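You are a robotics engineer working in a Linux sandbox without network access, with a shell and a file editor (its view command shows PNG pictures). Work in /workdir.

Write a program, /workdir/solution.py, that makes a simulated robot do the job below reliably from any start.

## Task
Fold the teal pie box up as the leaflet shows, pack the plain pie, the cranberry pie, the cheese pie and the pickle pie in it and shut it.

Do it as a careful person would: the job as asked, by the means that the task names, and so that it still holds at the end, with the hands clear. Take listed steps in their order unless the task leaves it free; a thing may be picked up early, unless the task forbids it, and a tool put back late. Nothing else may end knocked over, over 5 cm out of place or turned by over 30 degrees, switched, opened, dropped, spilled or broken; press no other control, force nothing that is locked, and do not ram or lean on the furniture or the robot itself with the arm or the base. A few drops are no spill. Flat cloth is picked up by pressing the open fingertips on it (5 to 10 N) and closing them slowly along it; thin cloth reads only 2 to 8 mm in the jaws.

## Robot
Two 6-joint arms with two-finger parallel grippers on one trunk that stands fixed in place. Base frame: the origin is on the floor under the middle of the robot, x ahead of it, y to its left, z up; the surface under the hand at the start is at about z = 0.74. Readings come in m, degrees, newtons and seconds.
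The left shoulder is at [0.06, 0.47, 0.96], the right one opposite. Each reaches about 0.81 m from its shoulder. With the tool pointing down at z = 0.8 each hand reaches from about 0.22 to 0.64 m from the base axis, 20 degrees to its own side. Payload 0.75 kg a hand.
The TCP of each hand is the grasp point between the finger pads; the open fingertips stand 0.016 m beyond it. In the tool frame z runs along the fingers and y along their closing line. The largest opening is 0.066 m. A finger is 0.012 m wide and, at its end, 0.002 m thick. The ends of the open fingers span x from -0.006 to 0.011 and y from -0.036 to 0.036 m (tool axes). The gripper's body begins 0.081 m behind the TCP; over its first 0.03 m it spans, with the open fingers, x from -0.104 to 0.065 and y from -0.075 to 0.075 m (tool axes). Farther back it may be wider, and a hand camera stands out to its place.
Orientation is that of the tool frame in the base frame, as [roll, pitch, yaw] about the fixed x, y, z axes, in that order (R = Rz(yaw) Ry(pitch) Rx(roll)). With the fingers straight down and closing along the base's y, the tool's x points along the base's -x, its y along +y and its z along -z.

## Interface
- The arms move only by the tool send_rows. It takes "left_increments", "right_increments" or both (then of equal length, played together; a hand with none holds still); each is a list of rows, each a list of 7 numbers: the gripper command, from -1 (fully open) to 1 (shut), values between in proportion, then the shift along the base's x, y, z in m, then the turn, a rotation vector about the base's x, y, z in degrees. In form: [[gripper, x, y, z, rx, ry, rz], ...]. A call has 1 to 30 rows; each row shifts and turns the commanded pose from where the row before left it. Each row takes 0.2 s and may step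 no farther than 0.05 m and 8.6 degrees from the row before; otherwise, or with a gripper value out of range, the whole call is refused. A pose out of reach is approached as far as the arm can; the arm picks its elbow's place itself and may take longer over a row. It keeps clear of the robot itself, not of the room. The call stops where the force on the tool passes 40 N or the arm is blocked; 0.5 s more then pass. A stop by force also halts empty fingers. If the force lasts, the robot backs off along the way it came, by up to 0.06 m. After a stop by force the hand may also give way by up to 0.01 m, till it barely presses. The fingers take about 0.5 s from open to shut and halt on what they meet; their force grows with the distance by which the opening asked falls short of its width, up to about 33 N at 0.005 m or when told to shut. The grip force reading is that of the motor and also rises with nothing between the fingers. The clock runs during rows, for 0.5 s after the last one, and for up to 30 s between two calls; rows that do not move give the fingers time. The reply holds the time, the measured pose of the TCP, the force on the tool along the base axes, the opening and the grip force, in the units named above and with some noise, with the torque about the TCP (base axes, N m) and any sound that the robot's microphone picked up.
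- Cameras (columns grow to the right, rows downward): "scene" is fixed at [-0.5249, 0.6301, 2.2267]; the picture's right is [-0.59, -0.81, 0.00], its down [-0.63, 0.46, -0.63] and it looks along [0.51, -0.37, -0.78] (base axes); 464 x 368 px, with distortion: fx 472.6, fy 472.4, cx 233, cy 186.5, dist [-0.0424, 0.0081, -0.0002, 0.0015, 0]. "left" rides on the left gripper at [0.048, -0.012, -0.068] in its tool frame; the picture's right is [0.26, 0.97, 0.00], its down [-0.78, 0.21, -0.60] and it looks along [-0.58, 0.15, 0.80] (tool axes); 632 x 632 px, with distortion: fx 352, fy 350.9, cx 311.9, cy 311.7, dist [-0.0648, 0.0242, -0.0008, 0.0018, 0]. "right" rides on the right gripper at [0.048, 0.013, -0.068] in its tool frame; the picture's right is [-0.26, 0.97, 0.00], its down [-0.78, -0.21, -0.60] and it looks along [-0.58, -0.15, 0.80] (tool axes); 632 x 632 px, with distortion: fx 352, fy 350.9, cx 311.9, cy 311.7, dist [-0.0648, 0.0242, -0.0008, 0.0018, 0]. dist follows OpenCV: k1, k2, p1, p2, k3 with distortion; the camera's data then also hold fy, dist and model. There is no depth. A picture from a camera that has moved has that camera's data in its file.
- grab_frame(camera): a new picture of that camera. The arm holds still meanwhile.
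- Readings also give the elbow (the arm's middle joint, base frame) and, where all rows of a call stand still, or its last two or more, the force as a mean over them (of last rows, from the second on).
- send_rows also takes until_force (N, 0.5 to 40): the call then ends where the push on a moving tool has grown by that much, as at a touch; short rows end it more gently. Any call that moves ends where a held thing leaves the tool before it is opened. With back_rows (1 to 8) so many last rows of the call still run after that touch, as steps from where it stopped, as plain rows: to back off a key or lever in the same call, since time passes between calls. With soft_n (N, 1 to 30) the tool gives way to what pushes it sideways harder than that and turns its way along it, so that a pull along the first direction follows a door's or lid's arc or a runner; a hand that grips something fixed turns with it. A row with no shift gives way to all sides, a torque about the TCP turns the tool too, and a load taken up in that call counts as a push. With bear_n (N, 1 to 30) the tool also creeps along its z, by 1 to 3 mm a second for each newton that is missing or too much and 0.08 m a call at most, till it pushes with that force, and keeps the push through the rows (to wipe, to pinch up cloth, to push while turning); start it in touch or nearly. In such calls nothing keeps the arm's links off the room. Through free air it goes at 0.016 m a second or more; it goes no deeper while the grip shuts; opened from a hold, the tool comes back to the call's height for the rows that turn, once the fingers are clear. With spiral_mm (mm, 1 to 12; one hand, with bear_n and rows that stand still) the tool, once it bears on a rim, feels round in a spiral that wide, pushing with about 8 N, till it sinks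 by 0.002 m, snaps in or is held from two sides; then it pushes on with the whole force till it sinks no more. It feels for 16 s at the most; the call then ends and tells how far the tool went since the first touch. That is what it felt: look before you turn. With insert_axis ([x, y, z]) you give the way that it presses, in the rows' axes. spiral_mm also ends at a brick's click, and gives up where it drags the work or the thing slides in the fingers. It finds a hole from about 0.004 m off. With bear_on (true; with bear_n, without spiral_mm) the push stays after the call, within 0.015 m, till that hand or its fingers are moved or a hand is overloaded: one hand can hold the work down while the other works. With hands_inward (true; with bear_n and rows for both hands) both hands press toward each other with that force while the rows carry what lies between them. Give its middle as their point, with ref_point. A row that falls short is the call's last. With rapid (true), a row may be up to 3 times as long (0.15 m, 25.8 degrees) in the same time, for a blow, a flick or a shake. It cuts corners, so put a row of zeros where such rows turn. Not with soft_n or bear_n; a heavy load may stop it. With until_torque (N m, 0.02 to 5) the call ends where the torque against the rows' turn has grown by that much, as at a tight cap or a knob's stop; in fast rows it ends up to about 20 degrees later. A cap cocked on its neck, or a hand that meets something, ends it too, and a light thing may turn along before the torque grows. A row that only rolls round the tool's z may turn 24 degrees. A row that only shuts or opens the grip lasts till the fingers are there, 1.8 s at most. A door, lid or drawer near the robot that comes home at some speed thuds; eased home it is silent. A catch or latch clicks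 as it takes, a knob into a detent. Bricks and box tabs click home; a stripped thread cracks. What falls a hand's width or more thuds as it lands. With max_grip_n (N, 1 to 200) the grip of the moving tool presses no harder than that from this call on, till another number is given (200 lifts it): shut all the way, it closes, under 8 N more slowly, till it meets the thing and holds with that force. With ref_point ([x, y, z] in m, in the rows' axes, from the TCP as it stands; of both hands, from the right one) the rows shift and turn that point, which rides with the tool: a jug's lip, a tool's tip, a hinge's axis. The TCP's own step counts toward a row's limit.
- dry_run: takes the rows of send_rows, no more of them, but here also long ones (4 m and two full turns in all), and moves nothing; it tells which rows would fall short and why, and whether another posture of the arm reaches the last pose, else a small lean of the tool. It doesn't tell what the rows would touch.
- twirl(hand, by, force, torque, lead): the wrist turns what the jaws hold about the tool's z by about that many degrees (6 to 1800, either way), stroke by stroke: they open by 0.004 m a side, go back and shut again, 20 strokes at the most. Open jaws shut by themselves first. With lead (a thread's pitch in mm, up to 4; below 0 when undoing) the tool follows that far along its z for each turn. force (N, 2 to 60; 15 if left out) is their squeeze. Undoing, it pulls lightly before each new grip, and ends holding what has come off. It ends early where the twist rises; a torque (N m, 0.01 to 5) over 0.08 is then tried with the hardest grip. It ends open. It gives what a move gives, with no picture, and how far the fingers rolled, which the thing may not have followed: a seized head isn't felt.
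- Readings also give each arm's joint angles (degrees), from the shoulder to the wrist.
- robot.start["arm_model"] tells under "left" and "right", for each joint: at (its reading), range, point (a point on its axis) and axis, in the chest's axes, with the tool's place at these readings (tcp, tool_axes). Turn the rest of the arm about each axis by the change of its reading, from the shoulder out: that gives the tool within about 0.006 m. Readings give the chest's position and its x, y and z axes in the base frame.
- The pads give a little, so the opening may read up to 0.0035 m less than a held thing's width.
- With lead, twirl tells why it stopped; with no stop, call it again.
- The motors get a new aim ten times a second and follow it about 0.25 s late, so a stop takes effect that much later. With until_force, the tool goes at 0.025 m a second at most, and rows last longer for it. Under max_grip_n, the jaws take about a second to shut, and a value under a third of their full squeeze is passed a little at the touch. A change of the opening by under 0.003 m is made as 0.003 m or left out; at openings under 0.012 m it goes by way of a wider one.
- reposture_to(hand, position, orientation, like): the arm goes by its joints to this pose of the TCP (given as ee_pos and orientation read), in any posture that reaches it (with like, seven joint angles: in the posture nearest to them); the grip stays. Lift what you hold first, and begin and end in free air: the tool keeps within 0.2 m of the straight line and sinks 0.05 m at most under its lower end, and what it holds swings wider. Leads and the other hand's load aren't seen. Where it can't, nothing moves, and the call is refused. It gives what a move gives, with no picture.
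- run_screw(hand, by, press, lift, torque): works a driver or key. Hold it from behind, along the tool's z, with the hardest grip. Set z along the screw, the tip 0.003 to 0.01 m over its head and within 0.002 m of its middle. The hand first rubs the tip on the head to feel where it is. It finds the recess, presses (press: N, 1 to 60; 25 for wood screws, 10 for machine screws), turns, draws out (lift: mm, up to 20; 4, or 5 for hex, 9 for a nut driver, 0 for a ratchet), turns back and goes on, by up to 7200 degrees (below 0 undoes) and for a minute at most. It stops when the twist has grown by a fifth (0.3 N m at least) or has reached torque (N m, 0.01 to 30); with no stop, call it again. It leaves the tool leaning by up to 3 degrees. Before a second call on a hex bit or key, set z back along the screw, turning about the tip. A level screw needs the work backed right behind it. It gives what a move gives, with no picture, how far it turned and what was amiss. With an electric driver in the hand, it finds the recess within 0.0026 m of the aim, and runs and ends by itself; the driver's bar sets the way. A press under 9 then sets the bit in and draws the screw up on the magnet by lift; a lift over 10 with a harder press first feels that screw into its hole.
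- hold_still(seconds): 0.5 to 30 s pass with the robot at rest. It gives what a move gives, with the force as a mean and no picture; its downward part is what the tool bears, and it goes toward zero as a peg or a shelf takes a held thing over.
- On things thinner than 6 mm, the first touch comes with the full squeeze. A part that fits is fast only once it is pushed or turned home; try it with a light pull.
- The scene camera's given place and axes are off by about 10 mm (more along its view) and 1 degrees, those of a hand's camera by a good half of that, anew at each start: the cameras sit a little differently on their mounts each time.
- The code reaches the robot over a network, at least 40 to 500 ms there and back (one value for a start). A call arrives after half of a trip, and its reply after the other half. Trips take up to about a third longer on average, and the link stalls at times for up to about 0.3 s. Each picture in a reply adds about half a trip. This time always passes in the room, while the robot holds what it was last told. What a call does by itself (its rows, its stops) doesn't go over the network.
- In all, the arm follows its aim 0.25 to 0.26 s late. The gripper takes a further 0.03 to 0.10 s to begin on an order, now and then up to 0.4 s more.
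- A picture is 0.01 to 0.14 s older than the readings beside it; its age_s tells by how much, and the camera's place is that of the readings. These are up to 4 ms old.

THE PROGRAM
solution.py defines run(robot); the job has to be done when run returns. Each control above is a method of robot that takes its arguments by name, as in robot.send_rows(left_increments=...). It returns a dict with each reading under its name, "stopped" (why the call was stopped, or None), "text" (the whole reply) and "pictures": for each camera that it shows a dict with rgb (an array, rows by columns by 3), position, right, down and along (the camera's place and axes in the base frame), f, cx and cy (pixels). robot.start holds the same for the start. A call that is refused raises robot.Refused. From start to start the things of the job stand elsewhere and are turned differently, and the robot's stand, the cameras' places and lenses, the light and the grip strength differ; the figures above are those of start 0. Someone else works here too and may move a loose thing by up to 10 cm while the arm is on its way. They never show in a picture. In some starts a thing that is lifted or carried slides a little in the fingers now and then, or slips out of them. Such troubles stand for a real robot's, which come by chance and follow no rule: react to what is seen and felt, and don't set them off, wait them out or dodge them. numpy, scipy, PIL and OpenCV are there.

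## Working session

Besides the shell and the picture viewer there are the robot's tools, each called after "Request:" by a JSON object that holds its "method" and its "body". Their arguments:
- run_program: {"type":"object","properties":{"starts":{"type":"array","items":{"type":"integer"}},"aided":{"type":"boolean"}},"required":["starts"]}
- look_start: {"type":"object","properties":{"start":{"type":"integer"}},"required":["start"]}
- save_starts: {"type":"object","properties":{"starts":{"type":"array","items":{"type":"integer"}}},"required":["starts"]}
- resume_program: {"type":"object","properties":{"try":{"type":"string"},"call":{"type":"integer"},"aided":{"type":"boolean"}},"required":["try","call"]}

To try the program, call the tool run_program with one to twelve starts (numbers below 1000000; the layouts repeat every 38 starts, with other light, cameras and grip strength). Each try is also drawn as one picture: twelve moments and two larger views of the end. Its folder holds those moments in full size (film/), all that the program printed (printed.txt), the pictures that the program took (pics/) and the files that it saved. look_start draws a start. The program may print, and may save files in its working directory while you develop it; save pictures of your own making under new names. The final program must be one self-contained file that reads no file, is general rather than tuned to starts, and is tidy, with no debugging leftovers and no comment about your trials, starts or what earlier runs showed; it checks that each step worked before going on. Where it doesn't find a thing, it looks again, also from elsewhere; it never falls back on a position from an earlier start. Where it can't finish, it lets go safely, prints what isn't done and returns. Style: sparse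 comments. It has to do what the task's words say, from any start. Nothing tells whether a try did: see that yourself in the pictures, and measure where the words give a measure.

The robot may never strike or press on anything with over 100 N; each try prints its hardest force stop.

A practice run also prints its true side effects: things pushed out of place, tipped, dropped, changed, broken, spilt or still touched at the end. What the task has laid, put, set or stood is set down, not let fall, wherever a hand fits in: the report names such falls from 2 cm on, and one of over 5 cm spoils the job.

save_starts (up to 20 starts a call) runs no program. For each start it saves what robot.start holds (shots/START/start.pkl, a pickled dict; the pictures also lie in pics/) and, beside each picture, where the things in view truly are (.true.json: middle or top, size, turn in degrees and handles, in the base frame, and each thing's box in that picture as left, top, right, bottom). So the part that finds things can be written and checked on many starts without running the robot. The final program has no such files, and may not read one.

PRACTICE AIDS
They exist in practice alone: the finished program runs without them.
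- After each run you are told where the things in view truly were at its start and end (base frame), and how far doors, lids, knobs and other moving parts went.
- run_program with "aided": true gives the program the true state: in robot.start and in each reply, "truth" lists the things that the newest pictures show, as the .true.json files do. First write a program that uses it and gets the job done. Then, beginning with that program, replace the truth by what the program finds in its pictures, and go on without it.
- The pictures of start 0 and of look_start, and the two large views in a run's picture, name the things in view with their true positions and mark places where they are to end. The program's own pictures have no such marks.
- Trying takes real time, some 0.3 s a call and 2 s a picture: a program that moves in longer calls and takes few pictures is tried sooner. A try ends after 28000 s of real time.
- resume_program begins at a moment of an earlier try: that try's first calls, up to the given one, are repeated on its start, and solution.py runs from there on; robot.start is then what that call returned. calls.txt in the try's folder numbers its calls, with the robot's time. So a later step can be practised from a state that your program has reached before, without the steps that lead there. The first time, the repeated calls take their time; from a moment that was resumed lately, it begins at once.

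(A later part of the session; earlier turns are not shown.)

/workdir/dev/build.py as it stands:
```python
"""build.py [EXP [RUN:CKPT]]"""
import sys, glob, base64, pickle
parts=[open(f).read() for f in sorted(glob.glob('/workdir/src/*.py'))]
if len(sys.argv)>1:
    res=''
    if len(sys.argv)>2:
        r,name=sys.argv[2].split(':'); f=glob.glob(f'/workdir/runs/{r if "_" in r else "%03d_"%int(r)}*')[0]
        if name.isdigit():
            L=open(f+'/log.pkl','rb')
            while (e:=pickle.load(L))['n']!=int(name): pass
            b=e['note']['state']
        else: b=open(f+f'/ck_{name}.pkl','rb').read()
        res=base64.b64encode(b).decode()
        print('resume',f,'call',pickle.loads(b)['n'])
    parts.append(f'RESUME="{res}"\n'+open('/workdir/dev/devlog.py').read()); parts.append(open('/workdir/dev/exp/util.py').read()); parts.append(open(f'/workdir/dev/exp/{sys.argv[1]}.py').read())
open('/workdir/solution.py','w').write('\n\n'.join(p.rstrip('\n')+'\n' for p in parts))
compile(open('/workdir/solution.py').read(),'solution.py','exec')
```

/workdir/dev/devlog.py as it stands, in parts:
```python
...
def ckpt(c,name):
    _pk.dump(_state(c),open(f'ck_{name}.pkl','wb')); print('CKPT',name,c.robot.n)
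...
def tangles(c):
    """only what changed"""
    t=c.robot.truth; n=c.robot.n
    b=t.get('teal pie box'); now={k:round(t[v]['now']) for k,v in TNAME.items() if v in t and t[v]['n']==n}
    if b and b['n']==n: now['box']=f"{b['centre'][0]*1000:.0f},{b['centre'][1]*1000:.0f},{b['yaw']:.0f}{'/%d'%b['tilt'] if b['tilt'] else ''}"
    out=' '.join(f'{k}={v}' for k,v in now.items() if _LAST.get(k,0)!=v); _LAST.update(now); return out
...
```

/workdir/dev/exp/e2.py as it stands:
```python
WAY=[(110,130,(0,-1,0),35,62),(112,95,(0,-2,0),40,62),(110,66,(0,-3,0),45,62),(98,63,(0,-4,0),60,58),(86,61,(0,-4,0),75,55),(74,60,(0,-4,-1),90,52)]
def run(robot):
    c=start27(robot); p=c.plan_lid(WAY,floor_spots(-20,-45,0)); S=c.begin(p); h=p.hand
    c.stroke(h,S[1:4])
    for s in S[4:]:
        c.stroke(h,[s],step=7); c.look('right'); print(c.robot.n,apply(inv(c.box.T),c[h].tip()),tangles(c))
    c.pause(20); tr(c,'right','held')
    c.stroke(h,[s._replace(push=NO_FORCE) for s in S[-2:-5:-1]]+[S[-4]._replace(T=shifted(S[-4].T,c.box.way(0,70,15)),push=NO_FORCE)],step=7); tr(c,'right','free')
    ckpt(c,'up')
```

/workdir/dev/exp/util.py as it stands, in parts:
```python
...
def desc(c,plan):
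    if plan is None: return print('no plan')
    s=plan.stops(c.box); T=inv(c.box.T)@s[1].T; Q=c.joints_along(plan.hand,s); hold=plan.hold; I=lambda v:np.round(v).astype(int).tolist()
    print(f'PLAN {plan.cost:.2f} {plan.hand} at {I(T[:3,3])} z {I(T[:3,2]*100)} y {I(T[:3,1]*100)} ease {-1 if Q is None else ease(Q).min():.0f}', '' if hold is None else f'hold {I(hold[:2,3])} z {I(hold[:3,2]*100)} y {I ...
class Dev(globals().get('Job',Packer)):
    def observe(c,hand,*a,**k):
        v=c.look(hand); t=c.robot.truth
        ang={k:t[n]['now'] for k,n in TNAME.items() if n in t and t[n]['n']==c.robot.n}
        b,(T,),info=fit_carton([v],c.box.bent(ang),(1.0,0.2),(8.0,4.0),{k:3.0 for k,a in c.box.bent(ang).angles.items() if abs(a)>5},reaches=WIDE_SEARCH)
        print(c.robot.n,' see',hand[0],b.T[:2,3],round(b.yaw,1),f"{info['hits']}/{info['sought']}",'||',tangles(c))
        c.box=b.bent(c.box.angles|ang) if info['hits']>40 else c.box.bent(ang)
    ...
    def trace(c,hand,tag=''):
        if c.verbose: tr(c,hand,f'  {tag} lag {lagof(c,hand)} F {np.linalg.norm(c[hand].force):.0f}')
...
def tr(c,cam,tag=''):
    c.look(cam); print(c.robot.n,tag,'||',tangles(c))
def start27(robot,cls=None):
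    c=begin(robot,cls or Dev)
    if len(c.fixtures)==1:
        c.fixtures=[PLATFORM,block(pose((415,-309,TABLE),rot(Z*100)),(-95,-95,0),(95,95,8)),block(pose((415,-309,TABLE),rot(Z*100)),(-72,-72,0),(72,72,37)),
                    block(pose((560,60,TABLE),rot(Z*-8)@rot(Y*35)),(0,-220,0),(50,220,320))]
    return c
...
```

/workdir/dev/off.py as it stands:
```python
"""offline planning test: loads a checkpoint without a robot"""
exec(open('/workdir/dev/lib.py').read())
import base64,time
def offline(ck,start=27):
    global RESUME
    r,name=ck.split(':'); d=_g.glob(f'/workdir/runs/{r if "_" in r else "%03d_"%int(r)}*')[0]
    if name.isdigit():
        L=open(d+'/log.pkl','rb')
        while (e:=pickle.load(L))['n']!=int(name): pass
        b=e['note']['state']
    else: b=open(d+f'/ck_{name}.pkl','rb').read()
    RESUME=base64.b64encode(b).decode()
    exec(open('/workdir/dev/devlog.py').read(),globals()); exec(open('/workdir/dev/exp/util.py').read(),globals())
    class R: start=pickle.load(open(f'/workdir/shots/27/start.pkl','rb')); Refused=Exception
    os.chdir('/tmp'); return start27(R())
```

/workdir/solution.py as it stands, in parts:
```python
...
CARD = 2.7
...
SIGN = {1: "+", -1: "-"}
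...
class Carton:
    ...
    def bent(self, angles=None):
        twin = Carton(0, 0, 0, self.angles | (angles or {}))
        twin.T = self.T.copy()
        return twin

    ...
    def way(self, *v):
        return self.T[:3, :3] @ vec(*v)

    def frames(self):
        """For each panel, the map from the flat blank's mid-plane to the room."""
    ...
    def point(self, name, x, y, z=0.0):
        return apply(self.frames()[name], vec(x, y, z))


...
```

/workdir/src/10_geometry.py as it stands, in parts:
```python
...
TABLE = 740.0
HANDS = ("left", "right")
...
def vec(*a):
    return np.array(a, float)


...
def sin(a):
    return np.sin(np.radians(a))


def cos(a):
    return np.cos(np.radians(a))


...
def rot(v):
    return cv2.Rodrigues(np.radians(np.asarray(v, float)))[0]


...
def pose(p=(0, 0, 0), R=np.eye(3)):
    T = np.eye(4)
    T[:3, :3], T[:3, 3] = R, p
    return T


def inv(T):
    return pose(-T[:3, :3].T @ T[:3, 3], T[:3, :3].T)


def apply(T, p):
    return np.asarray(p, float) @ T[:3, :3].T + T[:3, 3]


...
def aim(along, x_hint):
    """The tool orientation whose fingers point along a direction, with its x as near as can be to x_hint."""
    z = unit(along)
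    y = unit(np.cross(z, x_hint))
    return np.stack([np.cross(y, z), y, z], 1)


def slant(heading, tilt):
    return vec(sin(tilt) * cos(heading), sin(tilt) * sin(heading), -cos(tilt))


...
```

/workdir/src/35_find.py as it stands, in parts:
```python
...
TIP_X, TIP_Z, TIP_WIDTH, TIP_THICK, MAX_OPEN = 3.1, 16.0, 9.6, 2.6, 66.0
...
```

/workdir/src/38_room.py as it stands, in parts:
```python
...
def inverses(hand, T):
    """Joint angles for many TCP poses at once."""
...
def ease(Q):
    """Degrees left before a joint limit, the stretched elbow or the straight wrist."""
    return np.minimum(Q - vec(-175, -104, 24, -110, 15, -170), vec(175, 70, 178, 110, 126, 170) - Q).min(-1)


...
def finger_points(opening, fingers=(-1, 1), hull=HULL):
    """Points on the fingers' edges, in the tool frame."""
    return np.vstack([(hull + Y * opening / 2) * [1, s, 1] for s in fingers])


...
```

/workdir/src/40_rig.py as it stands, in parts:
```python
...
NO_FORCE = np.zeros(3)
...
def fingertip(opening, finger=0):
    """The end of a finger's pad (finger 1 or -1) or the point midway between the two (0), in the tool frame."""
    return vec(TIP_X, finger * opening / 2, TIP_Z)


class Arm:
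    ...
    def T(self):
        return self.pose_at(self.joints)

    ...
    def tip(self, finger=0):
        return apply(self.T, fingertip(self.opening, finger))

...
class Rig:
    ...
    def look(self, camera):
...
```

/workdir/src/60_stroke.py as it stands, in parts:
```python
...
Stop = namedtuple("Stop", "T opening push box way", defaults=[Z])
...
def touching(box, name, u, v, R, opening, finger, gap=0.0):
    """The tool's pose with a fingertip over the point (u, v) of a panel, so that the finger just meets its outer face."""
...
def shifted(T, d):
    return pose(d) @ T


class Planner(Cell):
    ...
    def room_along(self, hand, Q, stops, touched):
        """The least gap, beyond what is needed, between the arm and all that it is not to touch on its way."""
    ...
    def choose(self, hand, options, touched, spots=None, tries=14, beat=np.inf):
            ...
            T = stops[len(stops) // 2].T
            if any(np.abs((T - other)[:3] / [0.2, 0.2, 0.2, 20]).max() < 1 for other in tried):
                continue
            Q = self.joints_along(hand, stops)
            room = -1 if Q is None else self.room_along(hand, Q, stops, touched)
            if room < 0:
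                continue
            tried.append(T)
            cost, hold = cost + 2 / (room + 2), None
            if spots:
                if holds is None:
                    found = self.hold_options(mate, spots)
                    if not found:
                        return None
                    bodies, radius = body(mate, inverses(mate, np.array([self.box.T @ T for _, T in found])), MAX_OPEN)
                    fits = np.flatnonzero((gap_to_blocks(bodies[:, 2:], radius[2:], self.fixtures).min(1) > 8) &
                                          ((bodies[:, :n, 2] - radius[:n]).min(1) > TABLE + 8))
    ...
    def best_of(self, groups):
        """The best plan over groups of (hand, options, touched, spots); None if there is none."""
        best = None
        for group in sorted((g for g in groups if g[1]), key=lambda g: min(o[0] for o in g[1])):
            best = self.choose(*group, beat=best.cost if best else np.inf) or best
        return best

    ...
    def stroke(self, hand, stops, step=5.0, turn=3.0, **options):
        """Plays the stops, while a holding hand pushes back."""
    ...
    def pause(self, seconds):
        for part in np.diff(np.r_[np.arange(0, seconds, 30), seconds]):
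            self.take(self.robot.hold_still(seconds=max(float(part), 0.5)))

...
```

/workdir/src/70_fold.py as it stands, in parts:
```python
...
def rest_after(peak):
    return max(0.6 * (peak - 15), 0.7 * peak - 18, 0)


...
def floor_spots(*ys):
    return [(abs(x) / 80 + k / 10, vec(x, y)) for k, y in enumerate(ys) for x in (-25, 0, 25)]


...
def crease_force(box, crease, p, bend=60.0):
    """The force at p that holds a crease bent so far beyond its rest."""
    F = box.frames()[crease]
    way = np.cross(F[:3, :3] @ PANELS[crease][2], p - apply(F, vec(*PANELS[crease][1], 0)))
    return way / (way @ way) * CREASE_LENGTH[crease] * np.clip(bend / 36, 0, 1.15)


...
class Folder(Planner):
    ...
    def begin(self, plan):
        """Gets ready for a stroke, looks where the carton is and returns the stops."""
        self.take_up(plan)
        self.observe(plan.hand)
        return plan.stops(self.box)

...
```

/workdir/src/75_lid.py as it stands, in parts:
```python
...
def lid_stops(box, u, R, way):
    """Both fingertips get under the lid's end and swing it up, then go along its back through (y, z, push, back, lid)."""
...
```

View /workdir/view/leaf.png

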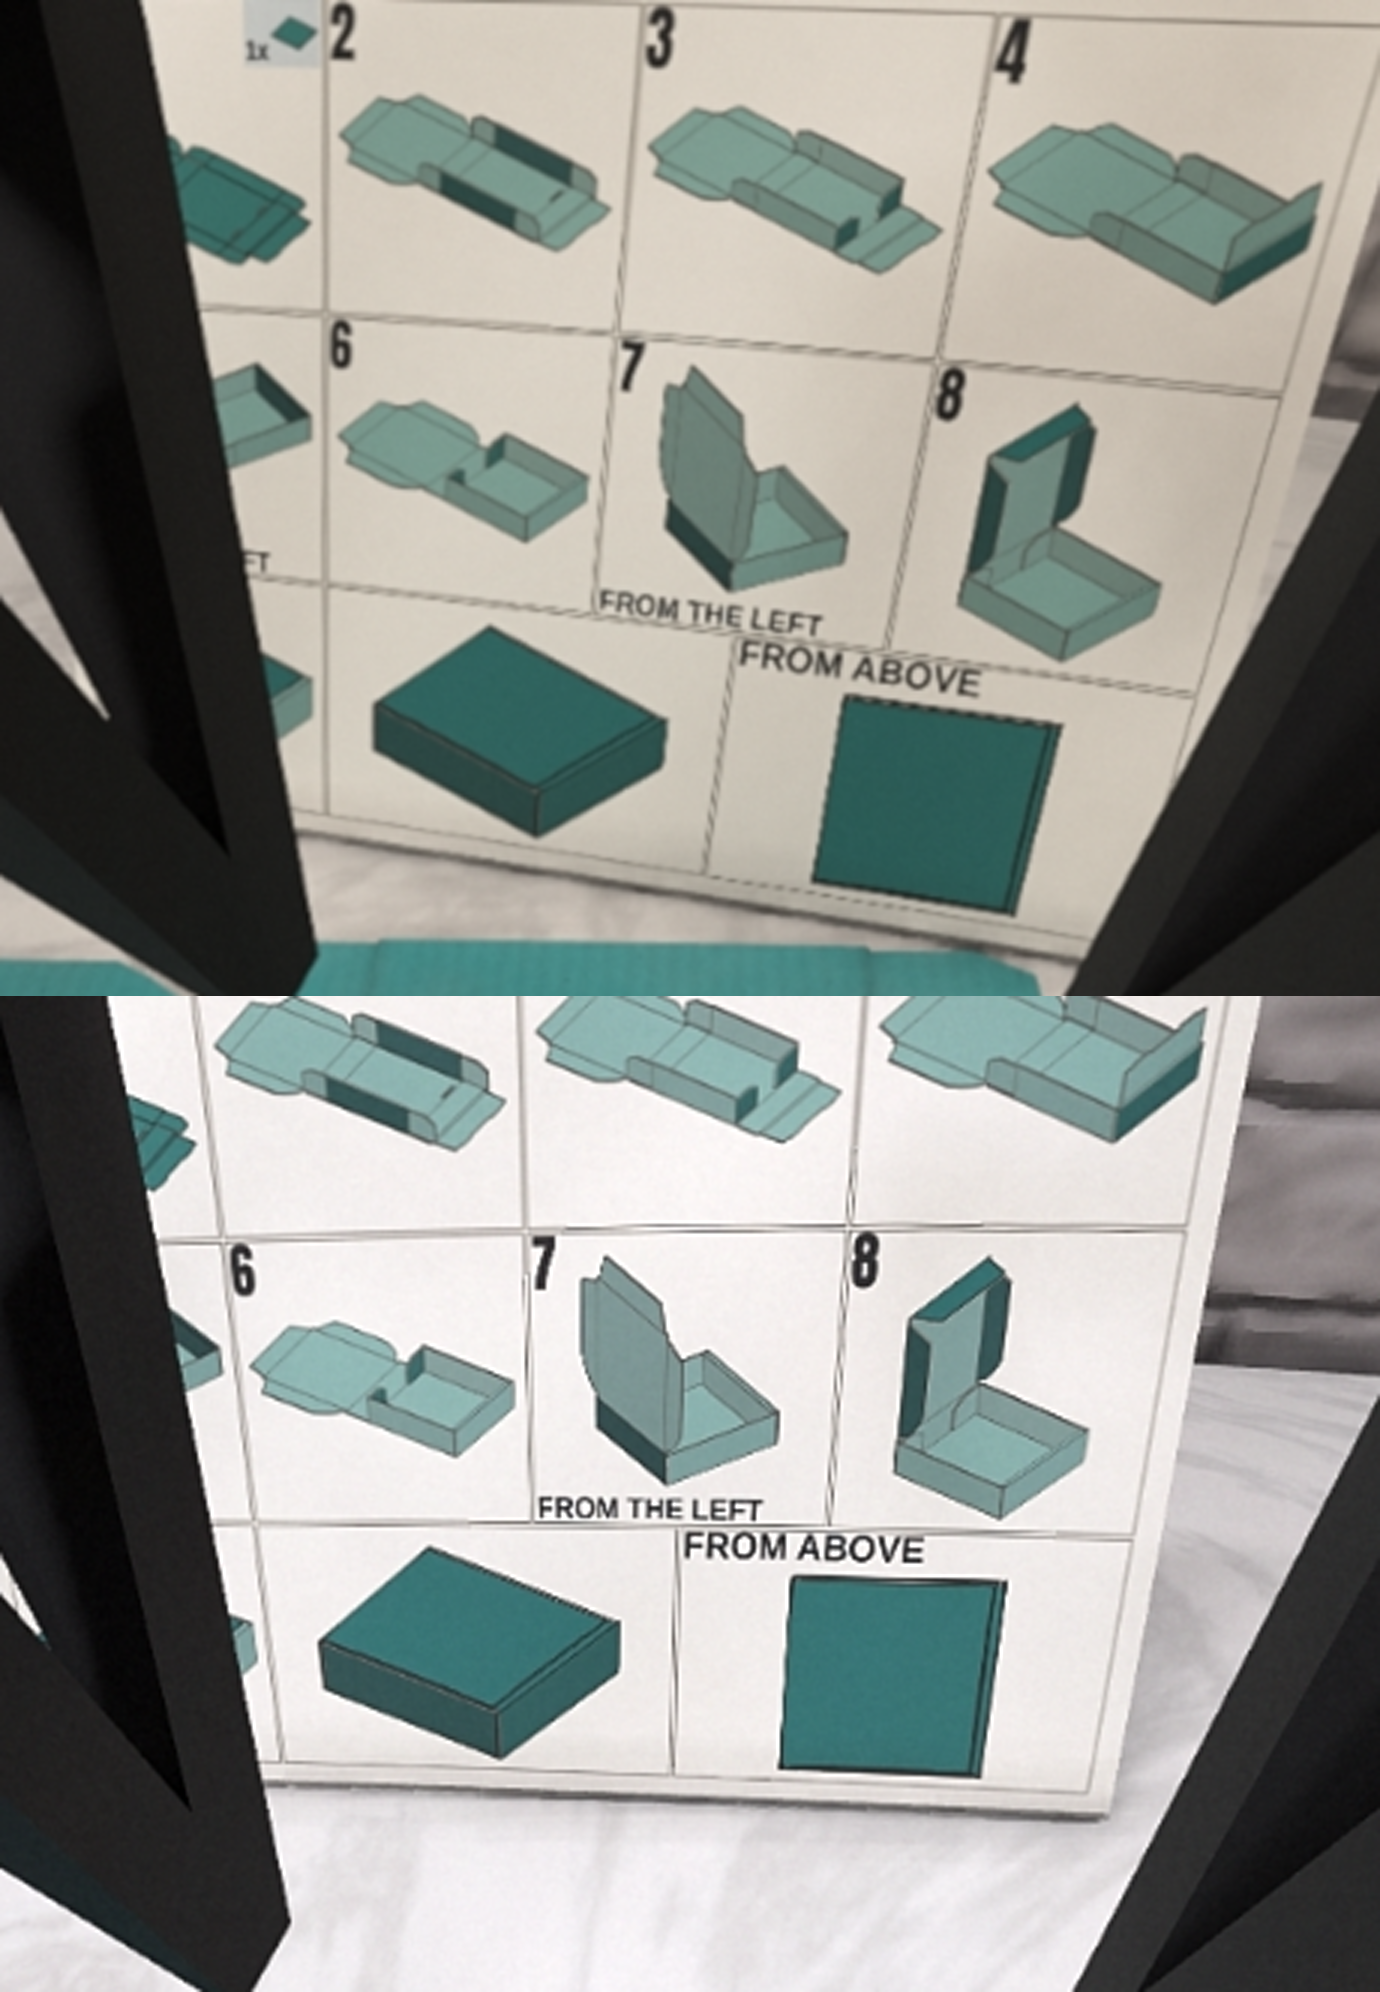

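```bash
cd /workdir && cat > /tmp/t.py <<'E'
exec(open('/workdir/dev/off.py').read())
c=offline('45:nip'); print({k:round(v) for k,v in c.box.angles.items()}, c.box.T[:3,3], c.box.yaw)
exec(open('/workdir/dev/exp/e2.py').read())
for hand in HANDS:
  for tilt in (30,38,45,52):
   for turn in (-30,0,30):
    for flip in (-1,1):
        R=rot(Z * turn) @ aim(slant(-90, tilt), flip * Y)
        S=lid_stops(c.box,0,c.box.T[:3,:3]@R,WAY)
        Q=inverses(hand,np.array([s.T for s in S]))
        e=ease(Q)
        rooms=[c.room_along(hand,Q[i:i+1],S[i:i+1],["back","lid","flap"]) for i in range(len(S))]
        if hand=='left': print(hand,tilt,turn,flip,'ease',e.round().astype(int).tolist(),'room',np.round(rooms).astype(int).tolist())
E
python3 /tmp/t.py
```

```text
{'front': 89, 'ridge': 81, 'inner': 98, 'back': 0, 'lid': 10, 'flap': 1, 'side+': 89, 'fear+': 90, 'bear+': 78, 'wing+': 0, 'side-': 90, 'fear-': 90, 'bear-': 78, 'wing-': 0} [398.4  54.  740. ] -0.03683164897525223
left 30 -30 -1 ease [37, 31, 32, 33, 37, 45, 51, 53, 52, 51, 50, 46, 42, 39, 38, 37, 36] room [48, 8, 8, 14, 19, 33, 44, 51, 55, 58, 58, 7, 18, 25, 26, 21, 19]
left 30 -30 1 ease [22, 19, 22, 22, 27, 33, 40, 48, 52, 51, 50, 46, 42, 39, 38, 37, 36] room [42, 2, 2, 8, 15, 29, 43, 51, 55, 59, 60, 3, -7, 1, 24, 22, 21]
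left 30 0 -1 ease [36, 30, 28, 27, 31, 36, 39, 41, 41, 40, 39, 31, 26, 23, 22, 22, 21] room [74, 34, 34, 33, 43, 51, 56, 59, 61, 62, 63, -1, 13, 18, 22, 20, 23]
left 30 0 1 ease [36, 31, 28, 28, 30, 35, 39, 41, 41, 41, 39, 31, 26, 23, 22, 22, 22] room [83, 43, 43, 43, 48, 60, 65, 65, 65, 65, 64, 11, -6, -3, 22, 20, 23]
left 30 30 -1 ease [18, 15, 13, 13, 13, 16, 19, 22, 23, 22, 21, 12, 7, 3, 2, 2, 2] room [48, 8, 8, 14, 19, 33, 44, 51, 55, 58, 58, 7, 18, 25, 26, 21, 19]
left 30 30 1 ease [17, 14, 12, 12, 12, 16, 19, 22, 23, 23, 22, 12, 7, 3, 2, 2, 2] room [42, 2, 2, 8, 15, 29, 43, 51, 55, 59, 60, 3, -7, 1, 24, 22, 21]
left 38 -30 -1 ease [35, 29, 30, 31, 34, 42, 47, 49, 48, 49, 48, 44, 40, 37, 36, 35, 34] room [45, 5, 5, 11, 23, 36, 44, 50, 53, 56, 55, 18, 29, 33, 26, 21, 18]
left 38 -30 1 ease [20, 17, 19, 20, 23, 29, 36, 43, 48, 49, 48, 44, 40, 37, 36, 35, 34] room [47, 7, 7, 13, 18, 34, 44, 50, 54, 56, 57, 14, 9, 18, 25, 23, 20]
left 38 0 -1 ease [41, 36, 34, 33, 36, 40, 42, 43, 42, 39, 36, 30, 27, 24, 23, 23, 22] room [54, 14, 14, 14, 48, 54, 58, 60, 61, 63, 63, 13, 26, 29, 22, 20, 22]
left 38 0 1 ease [31, 25, 26, 27, 33, 40, 42, 43, 42, 40, 37, 30, 27, 24, 23, 23, 22] room [71, 31, 31, 32, 56, 64, 65, 65, 65, 64, 63, 20, 8, 17, 22, 20, 23]
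left 38 30 -1 ease [25, 23, 21, 21, 20, 20, 20, 20, 18, 15, 13, 5, 3, 2, 1, 0, -1] room [45, 5, 5, 11, 23, 36, 44, 50, 53, 56, 55, 18, 29, 32, 26, 21, 18]
left 38 30 1 ease [24, 15, 13, 14, 19, 20, 20, 20, 18, 16, 13, 6, 2, 1, 0, -1, -2] room [47, 7, 7, 13, 18, 34, 44, 50, 54, 56, 57, 14, 9, 18, 25, 23, 20]
left 45 -30 -1 ease [32, 26, 27, 27, 31, 39, 44, 45, 45, 46, 46, 42, 38, 34, 33, 32, 31] room [34, -6, -6, -3, 22, 38, 44, 48, 51, 53, 52, 26, 36, 33, 26, 20, 18]
left 45 -30 1 ease [18, 16, 18, 18, 21, 27, 33, 40, 45, 46, 47, 42, 38, 35, 34, 33, 32] room [50, 10, 10, 16, 23, 37, 44, 49, 52, 55, 55, 23, 24, 31, 25, 22, 19]
left 45 0 -1 ease [40, 34, 34, 35, 42, 44, 46, 45, 43, 40, 37, 32, 29, 28, 27, 26, 25] room [36, -4, -4, -4, 43, 56, 59, 61, 62, 64, 62, 24, 37, 28, 22, 20, 21]
left 45 0 1 ease [25, 20, 20, 20, 27, 36, 44, 45, 43, 40, 37, 32, 29, 28, 27, 26, 25] room [61, 21, 21, 20, 61, 65, 65, 65, 64, 64, 63, 28, 25, 28, 22, 20, 22]
left 45 30 -1 ease [31, 26, 17, 17, 18, 26, 24, 21, 17, 13, 8, 5, 5, -8, -10, -12, -13] room [34, -6, -6, -3, 22, 38, 44, 48, 51, 53, 52, 26, 36, 33, 26, 20, 17]
left 45 30 1 ease [20, 10, 7, 9, 13, 26, 24, 21, 17, 13, 8, 5, 6, -6, -9, -10, -11] room [50, 10, 10, 16, 23, 37, 44, 49, 52, 55, 55, 23, 24, 31, 25, 22, 19]
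left 52 -30 -1 ease [28, 22, 23, 23, 28, 36, 41, 40, 41, 43, 44, 39, 35, 31, 30, 29, 29] room [19, -21, -21, -21, 11, 39, 43, 46, 50, 51, 49, 31, 42, 33, 25, 20, 17]
left 52 -30 1 ease [17, 15, 17, 17, 19, 25, 30, 37, 41, 43, 44, 40, 36, 32, 31, 30, 29] room [46, 6, 6, 8, 29, 38, 44, 48, 50, 53, 52, 30, 39, 32, 25, 21, 18]
left 52 0 -1 ease [37, 30, 31, 31, 40, 48, 50, 49, 46, 43, 38, 35, 32, 28, 26, 25, 25] room [19, -21, -21, -20, 29, 58, 60, 61, 63, 63, 62, 34, 46, 28, 22, 20, 19]
left 52 0 1 ease [21, 16, 16, 16, 22, 30, 37, 45, 46, 43, 38, 35, 32, 28, 27, 26, 25] room [49, 9, 9, 9, 54, 65, 65, 65, 64, 63, 62, 38, 42, 28, 22, 20, 21]
left 52 30 -1 ease [29, 23, 15, 14, 14, 19, 22, 23, 20, 14, 8, -2, -14, -22, -24, -26, -28] room [19, -21, -21, -21, 11, 39, 43, 46, 50, 51, 49, 31, 42, 33, 26, 19, 17]
left 52 30 1 ease [14, 5, 2, 2, 7, 19, 22, 24, 19, 14, 8, -1, -13, -21, -23, -26, -27] room [46, 6, 6, 8, 29, 38, 44, 48, 50, 53, 52, 30, 39, 32, 26, 21, 18]
```

```bash
cd /workdir
cat > src/75_lid.py <<'E'
# ---------------------------------------------------------------- the lid

def behind(box, tilt, turn, flip):
    """The tool pointing forward and down from behind the box, with finger flip the upper one."""
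    return box.T[:3, :3] @ rot(Z * turn) @ aim(slant(-90, tilt), flip * X)


def raise_stops(box, u, tilt, turn, flip):
    """The shut fingers get under the lid's end, swing it up, go down its back and push the back wall upright."""
    R, back, lid = behind(box, tilt, turn, flip), box.angles["back"], box.angles["lid"]

    def under(shape, gap=0.0):
        for depth in np.arange(np.interp(shape.angles["lid"] + back, [10, 65], [22, 50]), -1, -1):
            T = touching(shape, "flap", u, 346.2 - depth, R, 0, 0, gap)
            if apply(T, finger_points(0))[:, 2].min() > TABLE + 2:
                break
        return T

    def at(y, z, force, back, lid):
        return Stop(pose(box.at(u, y, z) - R @ fingertip(0), R), 0, box.way(0, -force, 0), box.bent({"back": back, "lid": lid}), box.way(0, -1, 0))

    first = under(box, 6)
    stops = [Stop(shifted(first, box.way(0, y, z)), 0, NO_FORCE, box) for y, z in ((40, 40), (36, 0), (0, 0))]
    for angle in np.linspace(lid, max(68 - back, lid), 6):
        shape = box.bent({"lid": angle})
        stops.append(Stop(under(shape), 0, crease_force(shape, "lid", shape.point("lid", u, 300), angle - lid), shape))
    return stops + [at(*s) for s in ((160, 125, 1, 30, 50), (142, 92, 2, 42, 42), (126, 62, 3, 52, 38), (112, 44, 4, 66, 32),
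                                     (102, 38, 5, 78, 30), (94, 36, 7, 90, 30), (108, 34, 1, 72, 30), (135, 30, 0, 50, 30),
                                     (190, 45, 0, 50, 30))]


class Packer(Folder):
    def plan_raise(self):
        options = [(abs(u) / 40 + (abs(tilt - 52) / 12) ** 2 + (turn / 25) ** 2, 0, lambda box, how=(u, tilt, turn, flip): raise_stops(box, *how))
                   for u in (0, -25, 25) for tilt in (40, 46, 52) for turn in range(-30, 31, 15) for flip in (-1, 1)]
        return self.best_of([(hand, options, ["back", "lid", "flap"], floor_spots(-20, -45, 0), 30) for hand in HANDS])
E
cat > dev/exp/e2.py <<'E'
def run(robot):
    c=start27(robot); p=c.plan_raise(); S=c.begin(p); h=p.hand
    c.stroke(h,S[1:4])
    for s in S[4:-3]:
        c.stroke(h,[s],step=7); c.look('right'); print(c.robot.n,apply(inv(c.box.T),c[h].tip()),tangles(c))
    c.pause(30); tr(c,'right','held')
    c.stroke(h,S[-3:],step=7); c.box=S[-1].box; c.observe('right')
    ckpt(c,'up')
E
cat > /tmp/t.py <<'E'
exec(open('/workdir/dev/off.py').read())
c=offline('45:nip')
t=time.time(); p=c.plan_raise(); desc(c,p); print(time.time()-t)
for s in p.stops(c.box): print(apply(inv(c.box.T)@s.T,fingertip(0)))
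E
python3 /tmp/t.py && python3 dev/build.py e2 45:nip
```

```text
PLAN 0.64 left at [-3, 384, 15] z [0, -72, -69] y [0, -69, 72] ease 19 hold [0, 1] z [21, 35, -91] y [-86, 50]
0.5506632328033447
[ -0.  376.2  43.9]
[ -0.  372.2   3.9]
[ -0.  336.2   3.9]
[ -0.  333.    4.9]
[  0.  318.4  37.8]
[  0.  298.7  75.8]
[ -0.  271.5 107.4]
[ -0.  237.3 131.8]
[ -0.  199.6 148.3]
[ -0. 160. 125.]
[ -0. 142.  92.]
[ -0. 126.  62.]
[ -0. 112.  44.]
[ -0. 102.  38.]
[-0. 94. 36.]
[  0. 108.  34.]
[  0. 135.  30.]
[ -0. 190.  45.]
resume /workdir/runs/045_start27 call 461
```

Request:
{"method": "resume_program", "body": {"try": "045_start27", "call": 461, "aided": true}}

```text
start 27: the program crashed; ended at 1381 s after 24 calls; force stops 1, the hardest at 42 N; side effects: pie box is still touched; pie box lid is still touched; pie box flap is still touched; picture: runs/046_start27/film.png
truly, at the start (base frame, m): teal pie box middle [0.365, 0.06, 0.741], turned -12.0 degrees; plain pie middle [0.466, -0.345, 0.76], turned 100.0 degrees; teal pie box inside top [0.366, 0.062, 0.743], turned -12.0 degrees; cranberry pie middle [0.45, -0.258, 0.76], turned 140.0 degrees; cheese pie middle [0.379, -0.36, 0.76], turned -180.0 degrees; pickle pie middle [0.363, -0.274, 0.76], turned -140.0 degrees; teal pie box left front ear middle [0.235, -0.032, 0.741], turned to -0.0 degrees (shut 90.0, open 0.0); teal pie box left side middle [0.258, 0.082, 0.741], turned to 0.0 degrees (shut 90.0, open 0.0); teal pie box front wall middle [0.342, -0.052, 0.741], turned to -0.0 degrees (shut 90.0, open 0.0); teal pie box wall top middle [0.337, -0.077, 0.741], turned to 0.0 degrees (shut 90.0, open 0.0); teal pie box inner wall middle [0.332, -0.102, 0.741], turned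 to 0.0 degrees (shut 90.0, open 0.0); pie tray middle [0.415, -0.309, 0.744], turned 100.0 degrees; teal pie box right front ear middle [0.449, -0.076, 0.741], turned to -0.0 degrees (shut 90.0, open 0.0); teal pie box left back ear middle [0.281, 0.194, 0.741], turned to 0.0 degrees (shut 90.0, open 0.0); teal pie box right side middle [0.472, 0.039, 0.741], turned to 0.0 degrees (shut 90.0, open 0.0); teal pie box back wall middle [0.388, 0.172, 0.741], turned to -0.0 degrees (shut 90.0, open 0.0)
truly, at the end (base frame, m): teal pie box middle [0.405, 0.045, 0.741], turned -1.0 degrees; plain pie middle [0.466, -0.345, 0.76], turned 100.0 degrees; teal pie box inside top [0.405, 0.047, 0.743], turned -1.0 degrees; cranberry pie middle [0.45, -0.258, 0.76], turned 140.0 degrees; cheese pie middle [0.379, -0.36, 0.76], turned -180.0 degrees; pickle pie middle [0.363, -0.274, 0.76], turned -140.0 degrees; teal pie box lid middle [0.407, 0.146, 0.821], turned to 113.8 degrees (shut 90.0, open 0.0); teal pie box back wall middle [0.407, 0.159, 0.741], turned to 0.0 degrees (shut 90.0, open 0.0); teal pie box left back ear middle [0.345, 0.139, 0.764], turned to 77.7 degrees (shut 90.0, open 0.0); teal pie box right back ear middle [0.468, 0.137, 0.764], turned to 78.3 degrees (shut 90.0, open 0.0); teal pie box left side middle [0.319, 0.046, 0.764], turned to 90.2 degrees (shut 90.0, open 0.0); teal pie box inner wall middle [0.404, -0.04, 0.765], turned to 98.4 degrees (shut 90.0, open 0.0); teal pie box right side middle [0.492, 0.044, 0.764], turned to 88.7 degrees (shut 90.0, open 0.0); teal pie box front wall middle [0.404, -0.047, 0.764], turned to 89.4 degrees (shut 90.0, open 0.0); teal pie box wall top middle [0.404, -0.044, 0.787], turned to 80.6 degrees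 (shut 90.0, open 0.0); teal pie box left lid wing middle [0.307, 0.147, 0.824], turned to 0.1 degrees (shut 90.0, open 0.0)
truly, parts that move: teal pie box left front ear turns from 90 (shut) to 0 (open) degrees: -0 at the start, -0 to 89.6 on the way, 89.6 at the end; teal pie box left side turns from 90 (shut) to 0 (open) degrees: 0 at the start, 0 to 90.2 on the way, 90.2 at the end; teal pie box front wall turns from 90 (shut) to 0 (open) degrees: -0 at the start, -0 to 89.4 on the way, 89.4 at the end; teal pie box wall top turns from 90 (shut) to 0 (open) degrees: 0 at the start, 0 to 80.6 on the way, 80.6 at the end; teal pie box inner wall turns from 90 (shut) to 0 (open) degrees: 0 at the start, 0 to 98.4 on the way, 98.4 at the end; teal pie box right front ear turns from 90 (shut) to 0 (open) degrees: -0 at the start, -0 to 89.6 on the way, 89.6 at the end; teal pie box left back ear turns from 90 (shut) to 0 (open) degrees: 0 at the start, 0 to 77.8 on the way, 77.7 at the end; teal pie box right side turns from 90 (shut) to 0 (open) degrees: 0 at the start, 0 to 88.7 on the way, 88.7 at the end
PLAN 0.64 left at [-3, 384, 15] z [0, -72, -69] y [0, -69, 72] ease 19 hold [0, 1] z [21, 35, -91] y [-86, 50]
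465  see l [399.9  53.5] 0.7 122/170 || side-=90 side+=89 fear-=90 fear+=90 bear-=78 bear+=78 front=89 ridge=81 inner=98 flap=1 box=398,51,0
468 [  1.4 320.6  37.5] 
470 [ -0.4 300.3  75.6] lid=28
472 [  0.  272.1 108. ] lid=36
474 [ -0.4 237.9 132.7] lid=44
476 [ -0.1 198.7 149.5] lid=55 flap=2
478 [ -1.1 161.2 123.6] lid=69 flap=1
480 [ -1.3 141.   91.6] back=9 lid=80
482 [ -3.6 123.2  62.7] back=10 lid=97
484 [ -2.1 116.2  49.4] back=0 lid=115 box=399,50,0
485 ! stops so far: 1, the hardest at 42 N
485 ! stopped in row 2 (left hand): the force on the tool passed its limit at 42 N (the readings are from after the 
Traceback (most recent call last):
  File "solution.py", line 1656, in run
    c.stroke(h,[s],step=7); c.look('right'); print(c.robot.n,apply(inv(c.box.T),c[h].tip()),tangles(c))
    ~~~~~~~~^^^^^^^^^^^^^^
  File "solution.py", line 1178, in stroke
    self.play(tracks, **options)
    ~~~~~~~~~^^^^^^^^^^^^^^^^^^^
  File "solution.py", line 780, in play
    raise Stopped(stopped)
<run_path>.Stopped: stopped in row 2 (left hand): the force on the tool passed its limit at 42 N (the readings are from after the stop); the commanded pose is now the measured one
```

```bash
cd /workdir
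cat > src/75_lid.py <<'E'
# ---------------------------------------------------------------- the lid

# For each panel that hangs on the lid: the way out from its crease, and points on the crease with the side to reach them from.
HEMS = {"wing" + SIGN[s]: (s * X, [(vec(s * 82.1, y, 0), -s) for y in (276, 262)]) for s in SIGN} | {
    "flap": (Y, [(vec(x, 309.6, 0), side) for x in (0, -35, 35) for side in (1, -1)])}
HEM_WIDTH = 36.6


def grasp_at(p, along, flip):
    """The tool's pose in the flat blank, closing across the card with its fingertips at p; finger flip is on the inner face."""
    return pose(p, np.stack([np.cross(flip * Z, along), flip * Z, along], 1)) @ pose(-fingertip(0))


def backed(stop, distance):
    return stop._replace(T=stop.T @ pose(-Z * distance))


def raise_stops(box, u, lean, flip, bend, pull):
    """The fingers take the lid by its flap and pull on it as they swing it up, which brings the back wall along."""
    grasp = grasp_at(vec(u, 322, 0), rot(Z * lean) @ -Y, flip)

    def stop(back, lid, opening=0, force=0.0):
        shape = box.bent({"back": back, "lid": lid, "flap": np.interp(back + lid, [80, 118], [0, -bend])})
        return Stop(shape.frames()["flap"] @ grasp, opening, shape.frames()["lid"][:3, :3] @ vec(0, force, 0.12 * force), shape)

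    back, lid = box.angles["back"], box.angles["lid"]
    lifted = stop(back, max(lid, 36 - back), 44)
    first = lifted._replace(T=shifted(lifted.T, box.point("flap", u, 322) - lifted.box.point("flap", u, 322)), box=box)
    last = stop(48, lid, 26)
    return [backed(first, 45), first, lifted, lifted._replace(opening=0)] + \
        [stop(b, 28, force=pull) for b in np.linspace(back + 8, 90, 8)] + \
        [stop(76, 22, force=pull / 2), stop(62, 16), stop(48, lid), last, backed(last, 45)]


def bend_stops(box, panel, point, lean, flip, lower, peak=130.0):
    """The fingers take a wing or the flap by its faces and turn it in, laying the lid back by a share meanwhile."""
    out = HEMS[panel][0]
    grasp = grasp_at(point + out * 19, rot(Z * lean) @ -out, flip)
    start, rest = box.angles[panel], rest_after(peak)

    def stop(angle, opening=0):
        keep = 1 - lower * np.clip((angle - start) / (peak - start), 0, 1)
        shape = box.bent({panel: angle, "back": box.angles["back"] * keep, "lid": box.angles["lid"] * keep})
        return Stop(shape.frames()[panel] @ grasp, opening, NO_FORCE, shape)

    return [backed(stop(start, 36), 55), stop(start, 36)] + [stop(a) for a in np.linspace(start, peak, 9)] + \
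        [stop(a) for a in np.linspace(peak, rest, 4)[1:]] + [stop(rest, 22), backed(stop(rest, 22), 55)]


def clamp_stops(box, panel, point, lean, flip, peak):
    """With one finger behind the lid, the other pushes a standing wing or flap over and the two press it down."""
    out, F = HEMS[panel][0], box.frames()["lid"]
    along = rot(Z * lean) @ -out
    corner = -TIP_WIDTH / 2 * np.sign(np.cross(flip * Z, along) @ out) * np.cross(flip * Z, along)
    start, rest = box.angles[panel], rest_after(peak)

    def stop(angle, force=0.0, gap=0.0):
        r = np.interp(angle, [100, 140], [25, 30])
        p = point + out * (r * cos(angle) + CARD / 2 * sin(angle) + gap) + Z * (r * sin(angle) - CARD / 2 * cos(angle))
        opening = p[2] + CARD / 2 + np.interp(angle, [112, 132], [10, -1.5])
        return Stop(F @ grasp_at(p - corner - Z * opening / 2, along, flip), opening, F[:3, :3] @ -out * force, box.bent({panel: angle}))

    return [backed(stop(start, gap=12), 55), stop(start, gap=12)] + \
        [stop(a, np.interp(a, [start, 110, 135, 160], [0, 4, 3, 0])) for a in np.linspace(start, peak, 10)] + \
        [stop(a, gap=g) for a, g in ((140, 0), (120, 0), (rest, 9))] + [backed(stop(rest, gap=9), 55)]


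class Packer(Folder):
    def plan_raise(self, pull):
        options = [(abs(u) / 40 + (lean / 45) ** 2 + bend / 40, 0, lambda box, how=(u, lean, flip, bend): raise_stops(box, *how, pull))
                   for u in (0, -25, 25) for lean in range(-45, 46, 15) for flip in (-1, 1) for bend in (0, 15, 30)]
        return self.best_of([(hand, options, ["flap"], floor_spots(10, -10, -30), 30) for hand in HANDS])

    def plan_bend(self, panel):
        lowers = (0, 0.4, 0.8) if panel == "flap" else (0,)
        options = [((lean / 90) ** 2 + lower + i / 10, 0, lambda box, how=(point, side * lean, flip, lower): bend_stops(box, panel, *how))
                   for i, (point, side) in enumerate(HEMS[panel][1]) for lean in range(0, 76, 15) for flip in (-1, 1) for lower in lowers]
        return self.best_of([(hand, options, [panel], floor_spots(10, -10, -30), 30) for hand in HANDS])

    def plan_clamp(self, panel, peak):
        options = [((lean / 90) ** 2 + i / 10, 0, lambda box, how=(point, side * lean, flip): clamp_stops(box, panel, *how, peak))
                   for i, (point, side) in enumerate(HEMS[panel][1]) for lean in range(0, 71, 10) for flip in (-1, 1)]
        return self.best_of([(hand, options, [panel, "lid"] + ["flap"], floor_spots(10, -10, -30), 30) for hand in HANDS])

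    def play_plan(self, plan, peak, seconds):
        """Plays a stroke, waiting for the fingers where they open or shut, and holds the stop with the index peak."""
        stops = self.begin(plan)
        for part in (stops[:peak + 1 or None], stops[peak + 1:]):
            batch = []
            for stop in part:
                if abs(stop.opening - (batch[-1].opening if batch else self[plan.hand].grip)) > 18:
                    self.stroke(plan.hand, batch + [stop] * 3, step=6, turn=4)
                    batch = []
                else:
                    batch.append(stop)
            if batch:
                self.stroke(plan.hand, batch, step=6, turn=4)
            if seconds:
                self.trace(plan.hand, f"open {self[plan.hand].opening:.1f}")
            self.pause(seconds)
            seconds = 0
        self.box = stops[-1].box
        self.observe(plan.hand)
E
cat > dev/exp/e2.py <<'E'
def run(robot):
    c=start27(robot); c.play_plan(c.plan_raise(7),-6,30); ckpt(c,'up')
    for w in ('wing-','wing+','flap'):
        c.play_plan(c.plan_bend(w),-6,3); ckpt(c,'b'+w)
        c.play_plan(c.plan_clamp(w,160),-5,3); ckpt(c,'c'+w)
E
cat > /tmp/t.py <<'E'
exec(open('/workdir/dev/off.py').read())
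c=offline('45:nip')
t=time.time(); p=c.plan_raise(7); desc(c,p); print(time.time()-t)
c.box=c.box.bent({'back':50,'lid':12})
for w in ('wing-','wing+','flap'):
    desc(c,c.plan_bend(w)); c.box=c.box.bent({w:73}); desc(c,c.plan_clamp(w,160)); c.box=c.box.bent({w:93})
print(time.time()-t)
E
python3 /tmp/t.py && python3 dev/build.py e2 45:nip
```

```text
PLAN 0.69 left at [-1, 333, 42] z [26, -78, -57] y [0, 59, -81] ease 25 hold [0, 1] z [21, 35, -91] y [-86, 50]
0.29918622970581055
no plan
no plan
no plan
no plan
PLAN 0.87 left at [-5, 217, 219] z [50, -39, -77] y [0, 89, -45] ease 7 hold [0, 1] z [21, 35, -91] y [-86, 50]
PLAN 0.04 left at [3, 213, 224] z [0, -47, -88] y [0, 88, -47] ease 39 hold [0, 1] z [21, 35, -91] y [-86, 50]
2.3939852714538574
resume /workdir/runs/045_start27 call 461
```

```bash
cd /workdir && sed -i 's/y, 0), -s) for y in (276, 262)/y, 0), s) for y in (276, 262)/' src/75_lid.py && python3 /tmp/t.py && python3 dev/build.py e2 45:nip
```

```text
PLAN 0.69 left at [-1, 333, 42] z [26, -78, -57] y [0, 59, -81] ease 25 hold [0, 1] z [21, 35, -91] y [-86, 50]
0.2837240695953369
PLAN 0.50 left at [-110, 192, 171] z [71, -33, -62] y [0, 88, -47] ease 7 hold [0, 1] z [21, 35, -91] y [-86, 50]
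PLAN 0.42 left at [-119, 181, 163] z [98, -8, -15] y [0, 88, -47] ease -0 hold [0, 1] z [21, 35, -91] y [-86, 50]
no plan
PLAN 0.75 left at [116, 186, 173] z [-34, -44, -83] y [0, 88, -47] ease 22 hold [0, 1] z [21, 35, -91] y [-86, 50]
PLAN 0.87 left at [-5, 217, 219] z [50, -39, -77] y [0, 89, -45] ease 7 hold [0, 1] z [21, 35, -91] y [-86, 50]
PLAN 0.04 left at [3, 213, 224] z [0, -47, -88] y [0, 88, -47] ease 39 hold [0, 1] z [21, 35, -91] y [-86, 50]
2.670769453048706
resume /workdir/runs/045_start27 call 461
```

```bash
cd /workdir && cat > /tmp/t2.py <<'E'
exec(open('/workdir/dev/off.py').read())
c=offline('45:nip')
c.box=c.box.bent({'back':50,'lid':12,'wing-':93})
hand='left'
for w in ('wing+',):
  for point,side in HEMS[w][1]:
   for lean in (30,45,60,75):
    for flip in (-1,1):
        S=bend_stops(c.box,w,point,side*lean,flip,0)
        Q=inverses(hand,np.array([s.T for s in S]))
        rooms=[c.room_along(hand,Q[i:i+1],S[i:i+1],[w]) for i in range(11)]
        print(point[1],lean,flip,'ease',ease(Q)[:11].round().astype(int).tolist(),'room',np.round(rooms).astype(int).tolist(),Q[[1,10],3:].round().tolist())
E
python3 /tmp/t2.py
```

```text
276.0 30 -1 ease [-19, -16, -16, -19, -18, -15, -13, 10, 29, 39, 47] room [-4, 1, -4, -4, -4, -4, -3, 12, 12, 10, 7] [[-49.0, 142.0, -26.0], [47.0, 62.0, 49.0]]
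276.0 30 1 ease [-19, -16, -16, -19, -19, -15, -13, 11, 30, 40, 39] room [-4, 2, -4, -4, -4, -4, -1, 12, 12, 10, 7] [[-49.0, 142.0, 154.0], [47.0, 62.0, -131.0]]
276.0 45 -1 ease [-13, -13, -13, -13, -13, -13, 9, 27, 37, 45, 38] room [6, 10, -1, -3, -4, 2, 11, 11, 11, 9, 6] [[-42.0, 132.0, -22.0], [31.0, 53.0, 64.0]]
276.0 45 1 ease [-13, -13, -13, -13, -13, -13, 12, 28, 38, 46, 37] room [8, 12, 4, -4, -3, 6, 11, 11, 11, 9, 6] [[-43.0, 132.0, 158.0], [31.0, 52.0, -115.0]]
276.0 60 -1 ease [-13, 19, 19, 17, 18, 24, 30, 37, 43, 46, 33] room [44, 19, 12, 12, 11, 11, 11, 11, 10, 8, 3] [[-33.0, 106.0, -10.0], [10.0, 48.0, 86.0]]
276.0 60 1 ease [-2, -1, -1, -7, 6, 19, 31, 38, 44, 46, 33] room [45, 19, 12, 12, 11, 11, 11, 11, 10, 7, -4] [[-33.0, 105.0, 171.0], [9.0, 48.0, -93.0]]
276.0 75 -1 ease [33, 33, 33, 33, 34, 37, 40, 43, 47, 43, 36] room [34, 12, 11, 11, 11, 10, 10, 10, 9, 0, -4] [[-31.0, 84.0, -5.0], [-13.0, 51.0, 108.0]]
276.0 75 1 ease [-3, -5, -5, -2, 11, 24, 38, 44, 47, 43, 36] room [33, 17, 9, 8, 8, 8, 7, 6, 0, -3, -3] [[-31.0, 83.0, 175.0], [-13.0, 51.0, -71.0]]
262.0 30 -1 ease [-18, -15, -15, -18, -17, -14, -13, 9, 28, 38, 46] room [-4, 0, -4, -4, -4, -4, -3, 12, 12, 10, 7] [[-48.0, 141.0, -25.0], [48.0, 62.0, 47.0]]
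262.0 30 1 ease [-18, -15, -15, -18, -18, -14, -13, 12, 29, 38, 38] room [-4, 1, -4, -4, -4, -4, -1, 12, 12, 10, 7] [[-49.0, 141.0, 155.0], [48.0, 61.0, -132.0]]
262.0 45 -1 ease [-13, -13, -13, -13, -13, -13, 8, 26, 36, 44, 36] room [3, 10, -1, -4, -4, 1, 11, 11, 11, 9, 5] [[-42.0, 130.0, -22.0], [32.0, 51.0, 62.0]]
262.0 45 1 ease [-13, -13, -13, -13, -13, -13, 12, 27, 36, 44, 36] room [7, 12, 3, -4, -3, 6, 11, 11, 11, 9, 1] [[-42.0, 131.0, 158.0], [32.0, 51.0, -117.0]]
262.0 60 -1 ease [-13, 18, 18, 17, 18, 23, 29, 35, 42, 44, 31] room [42, 17, 12, 12, 11, 11, 11, 11, 10, 8, 0] [[-33.0, 105.0, -9.0], [10.0, 46.0, 84.0]]
262.0 60 1 ease [1, -1, -1, -7, 6, 19, 30, 36, 42, 44, 31] room [43, 19, 12, 12, 11, 11, 11, 11, 10, 8, -3] [[-33.0, 104.0, 171.0], [10.0, 46.0, -95.0]]
262.0 75 -1 ease [33, 32, 32, 32, 33, 36, 38, 42, 46, 41, 34] room [31, -2, -2, -2, -2, -2, -2, -2, -2, -2, -4] [[-31.0, 82.0, -5.0], [-13.0, 49.0, 108.0]]
262.0 75 1 ease [-4, -5, -5, -2, 11, 24, 38, 43, 46, 41, 34] room [31, 17, 8, 7, 7, 7, 6, 5, -2, -3, -3] [[-31.0, 82.0, 175.0], [-13.0, 49.0, -71.0]]
```

```bash
cd /workdir && python3 - <<'E'
import re
p='src/75_lid.py'; s=open(p).read()
s=s.replace("for y in (276, 262)","for y in (279, 270)").replace("for lean in range(0, 76, 15) for flip in (-1, 1) for lower in lowers","for lean in range(0, 76, 5) for flip in (-1, 1) for lower in lowers")
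s=s.replace("backed(stop(start, 36), 55)","backed(stop(start, 36), 42)").replace("backed(stop(rest, 22), 55)","backed(stop(rest, 22), 42)")
s=s.replace("[((lean / 90) ** 2 + lower","[((lean / 130) ** 2 + lower").replace("[((lean / 90) ** 2 + i / 10","[((lean / 130) ** 2 + i / 10")
open(p,'w').write(s)
p='src/60_stroke.py'; s=open(p).read()
s=s.replace("cost, hold = cost + 2 / (room + 2), None","cost, hold = cost + 2 / (room + 2) + 4 / max(ease(Q).min(), 2), None")
open(p,'w').write(s)
E
python3 /tmp/t.py && python3 dev/build.py e2 45:nip
```

```text
PLAN 0.85 left at [-1, 333, 42] z [26, -78, -57] y [0, 59, -81] ease 25 hold [0, 1] z [21, 35, -91] y [-86, 50]
0.5316433906555176
PLAN 0.76 left at [-115, 192, 170] z [71, -33, -62] y [0, -88, 47] ease 10 hold [0, 1] z [21, 35, -91] y [-86, 50]
PLAN 1.14 left at [-110, 189, 177] z [34, -44, -83] y [0, 88, -47] ease 5 hold [0, 1] z [21, 35, -91] y [-86, 50]
PLAN 2.31 left at [112, 193, 173] z [-50, -41, -76] y [0, 88, -47] ease 2 hold [0, 1] z [21, 35, -91] y [-86, 50]
PLAN 0.59 left at [116, 188, 175] z [-34, -44, -83] y [0, 88, -47] ease 22 hold [0, 1] z [21, 35, -91] y [-86, 50]
PLAN 1.28 left at [-1, 218, 220] z [26, -43, -86] y [0, 89, -45] ease 21 hold [-1, 5] z [11, 39, -91] y [97, -26]
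PLAN 0.14 left at [3, 213, 224] z [0, -47, -88] y [0, 88, -47] ease 39 hold [0, 1] z [21, 35, -91] y [-86, 50]
4.66398811340332
resume /workdir/runs/045_start27 call 461
```

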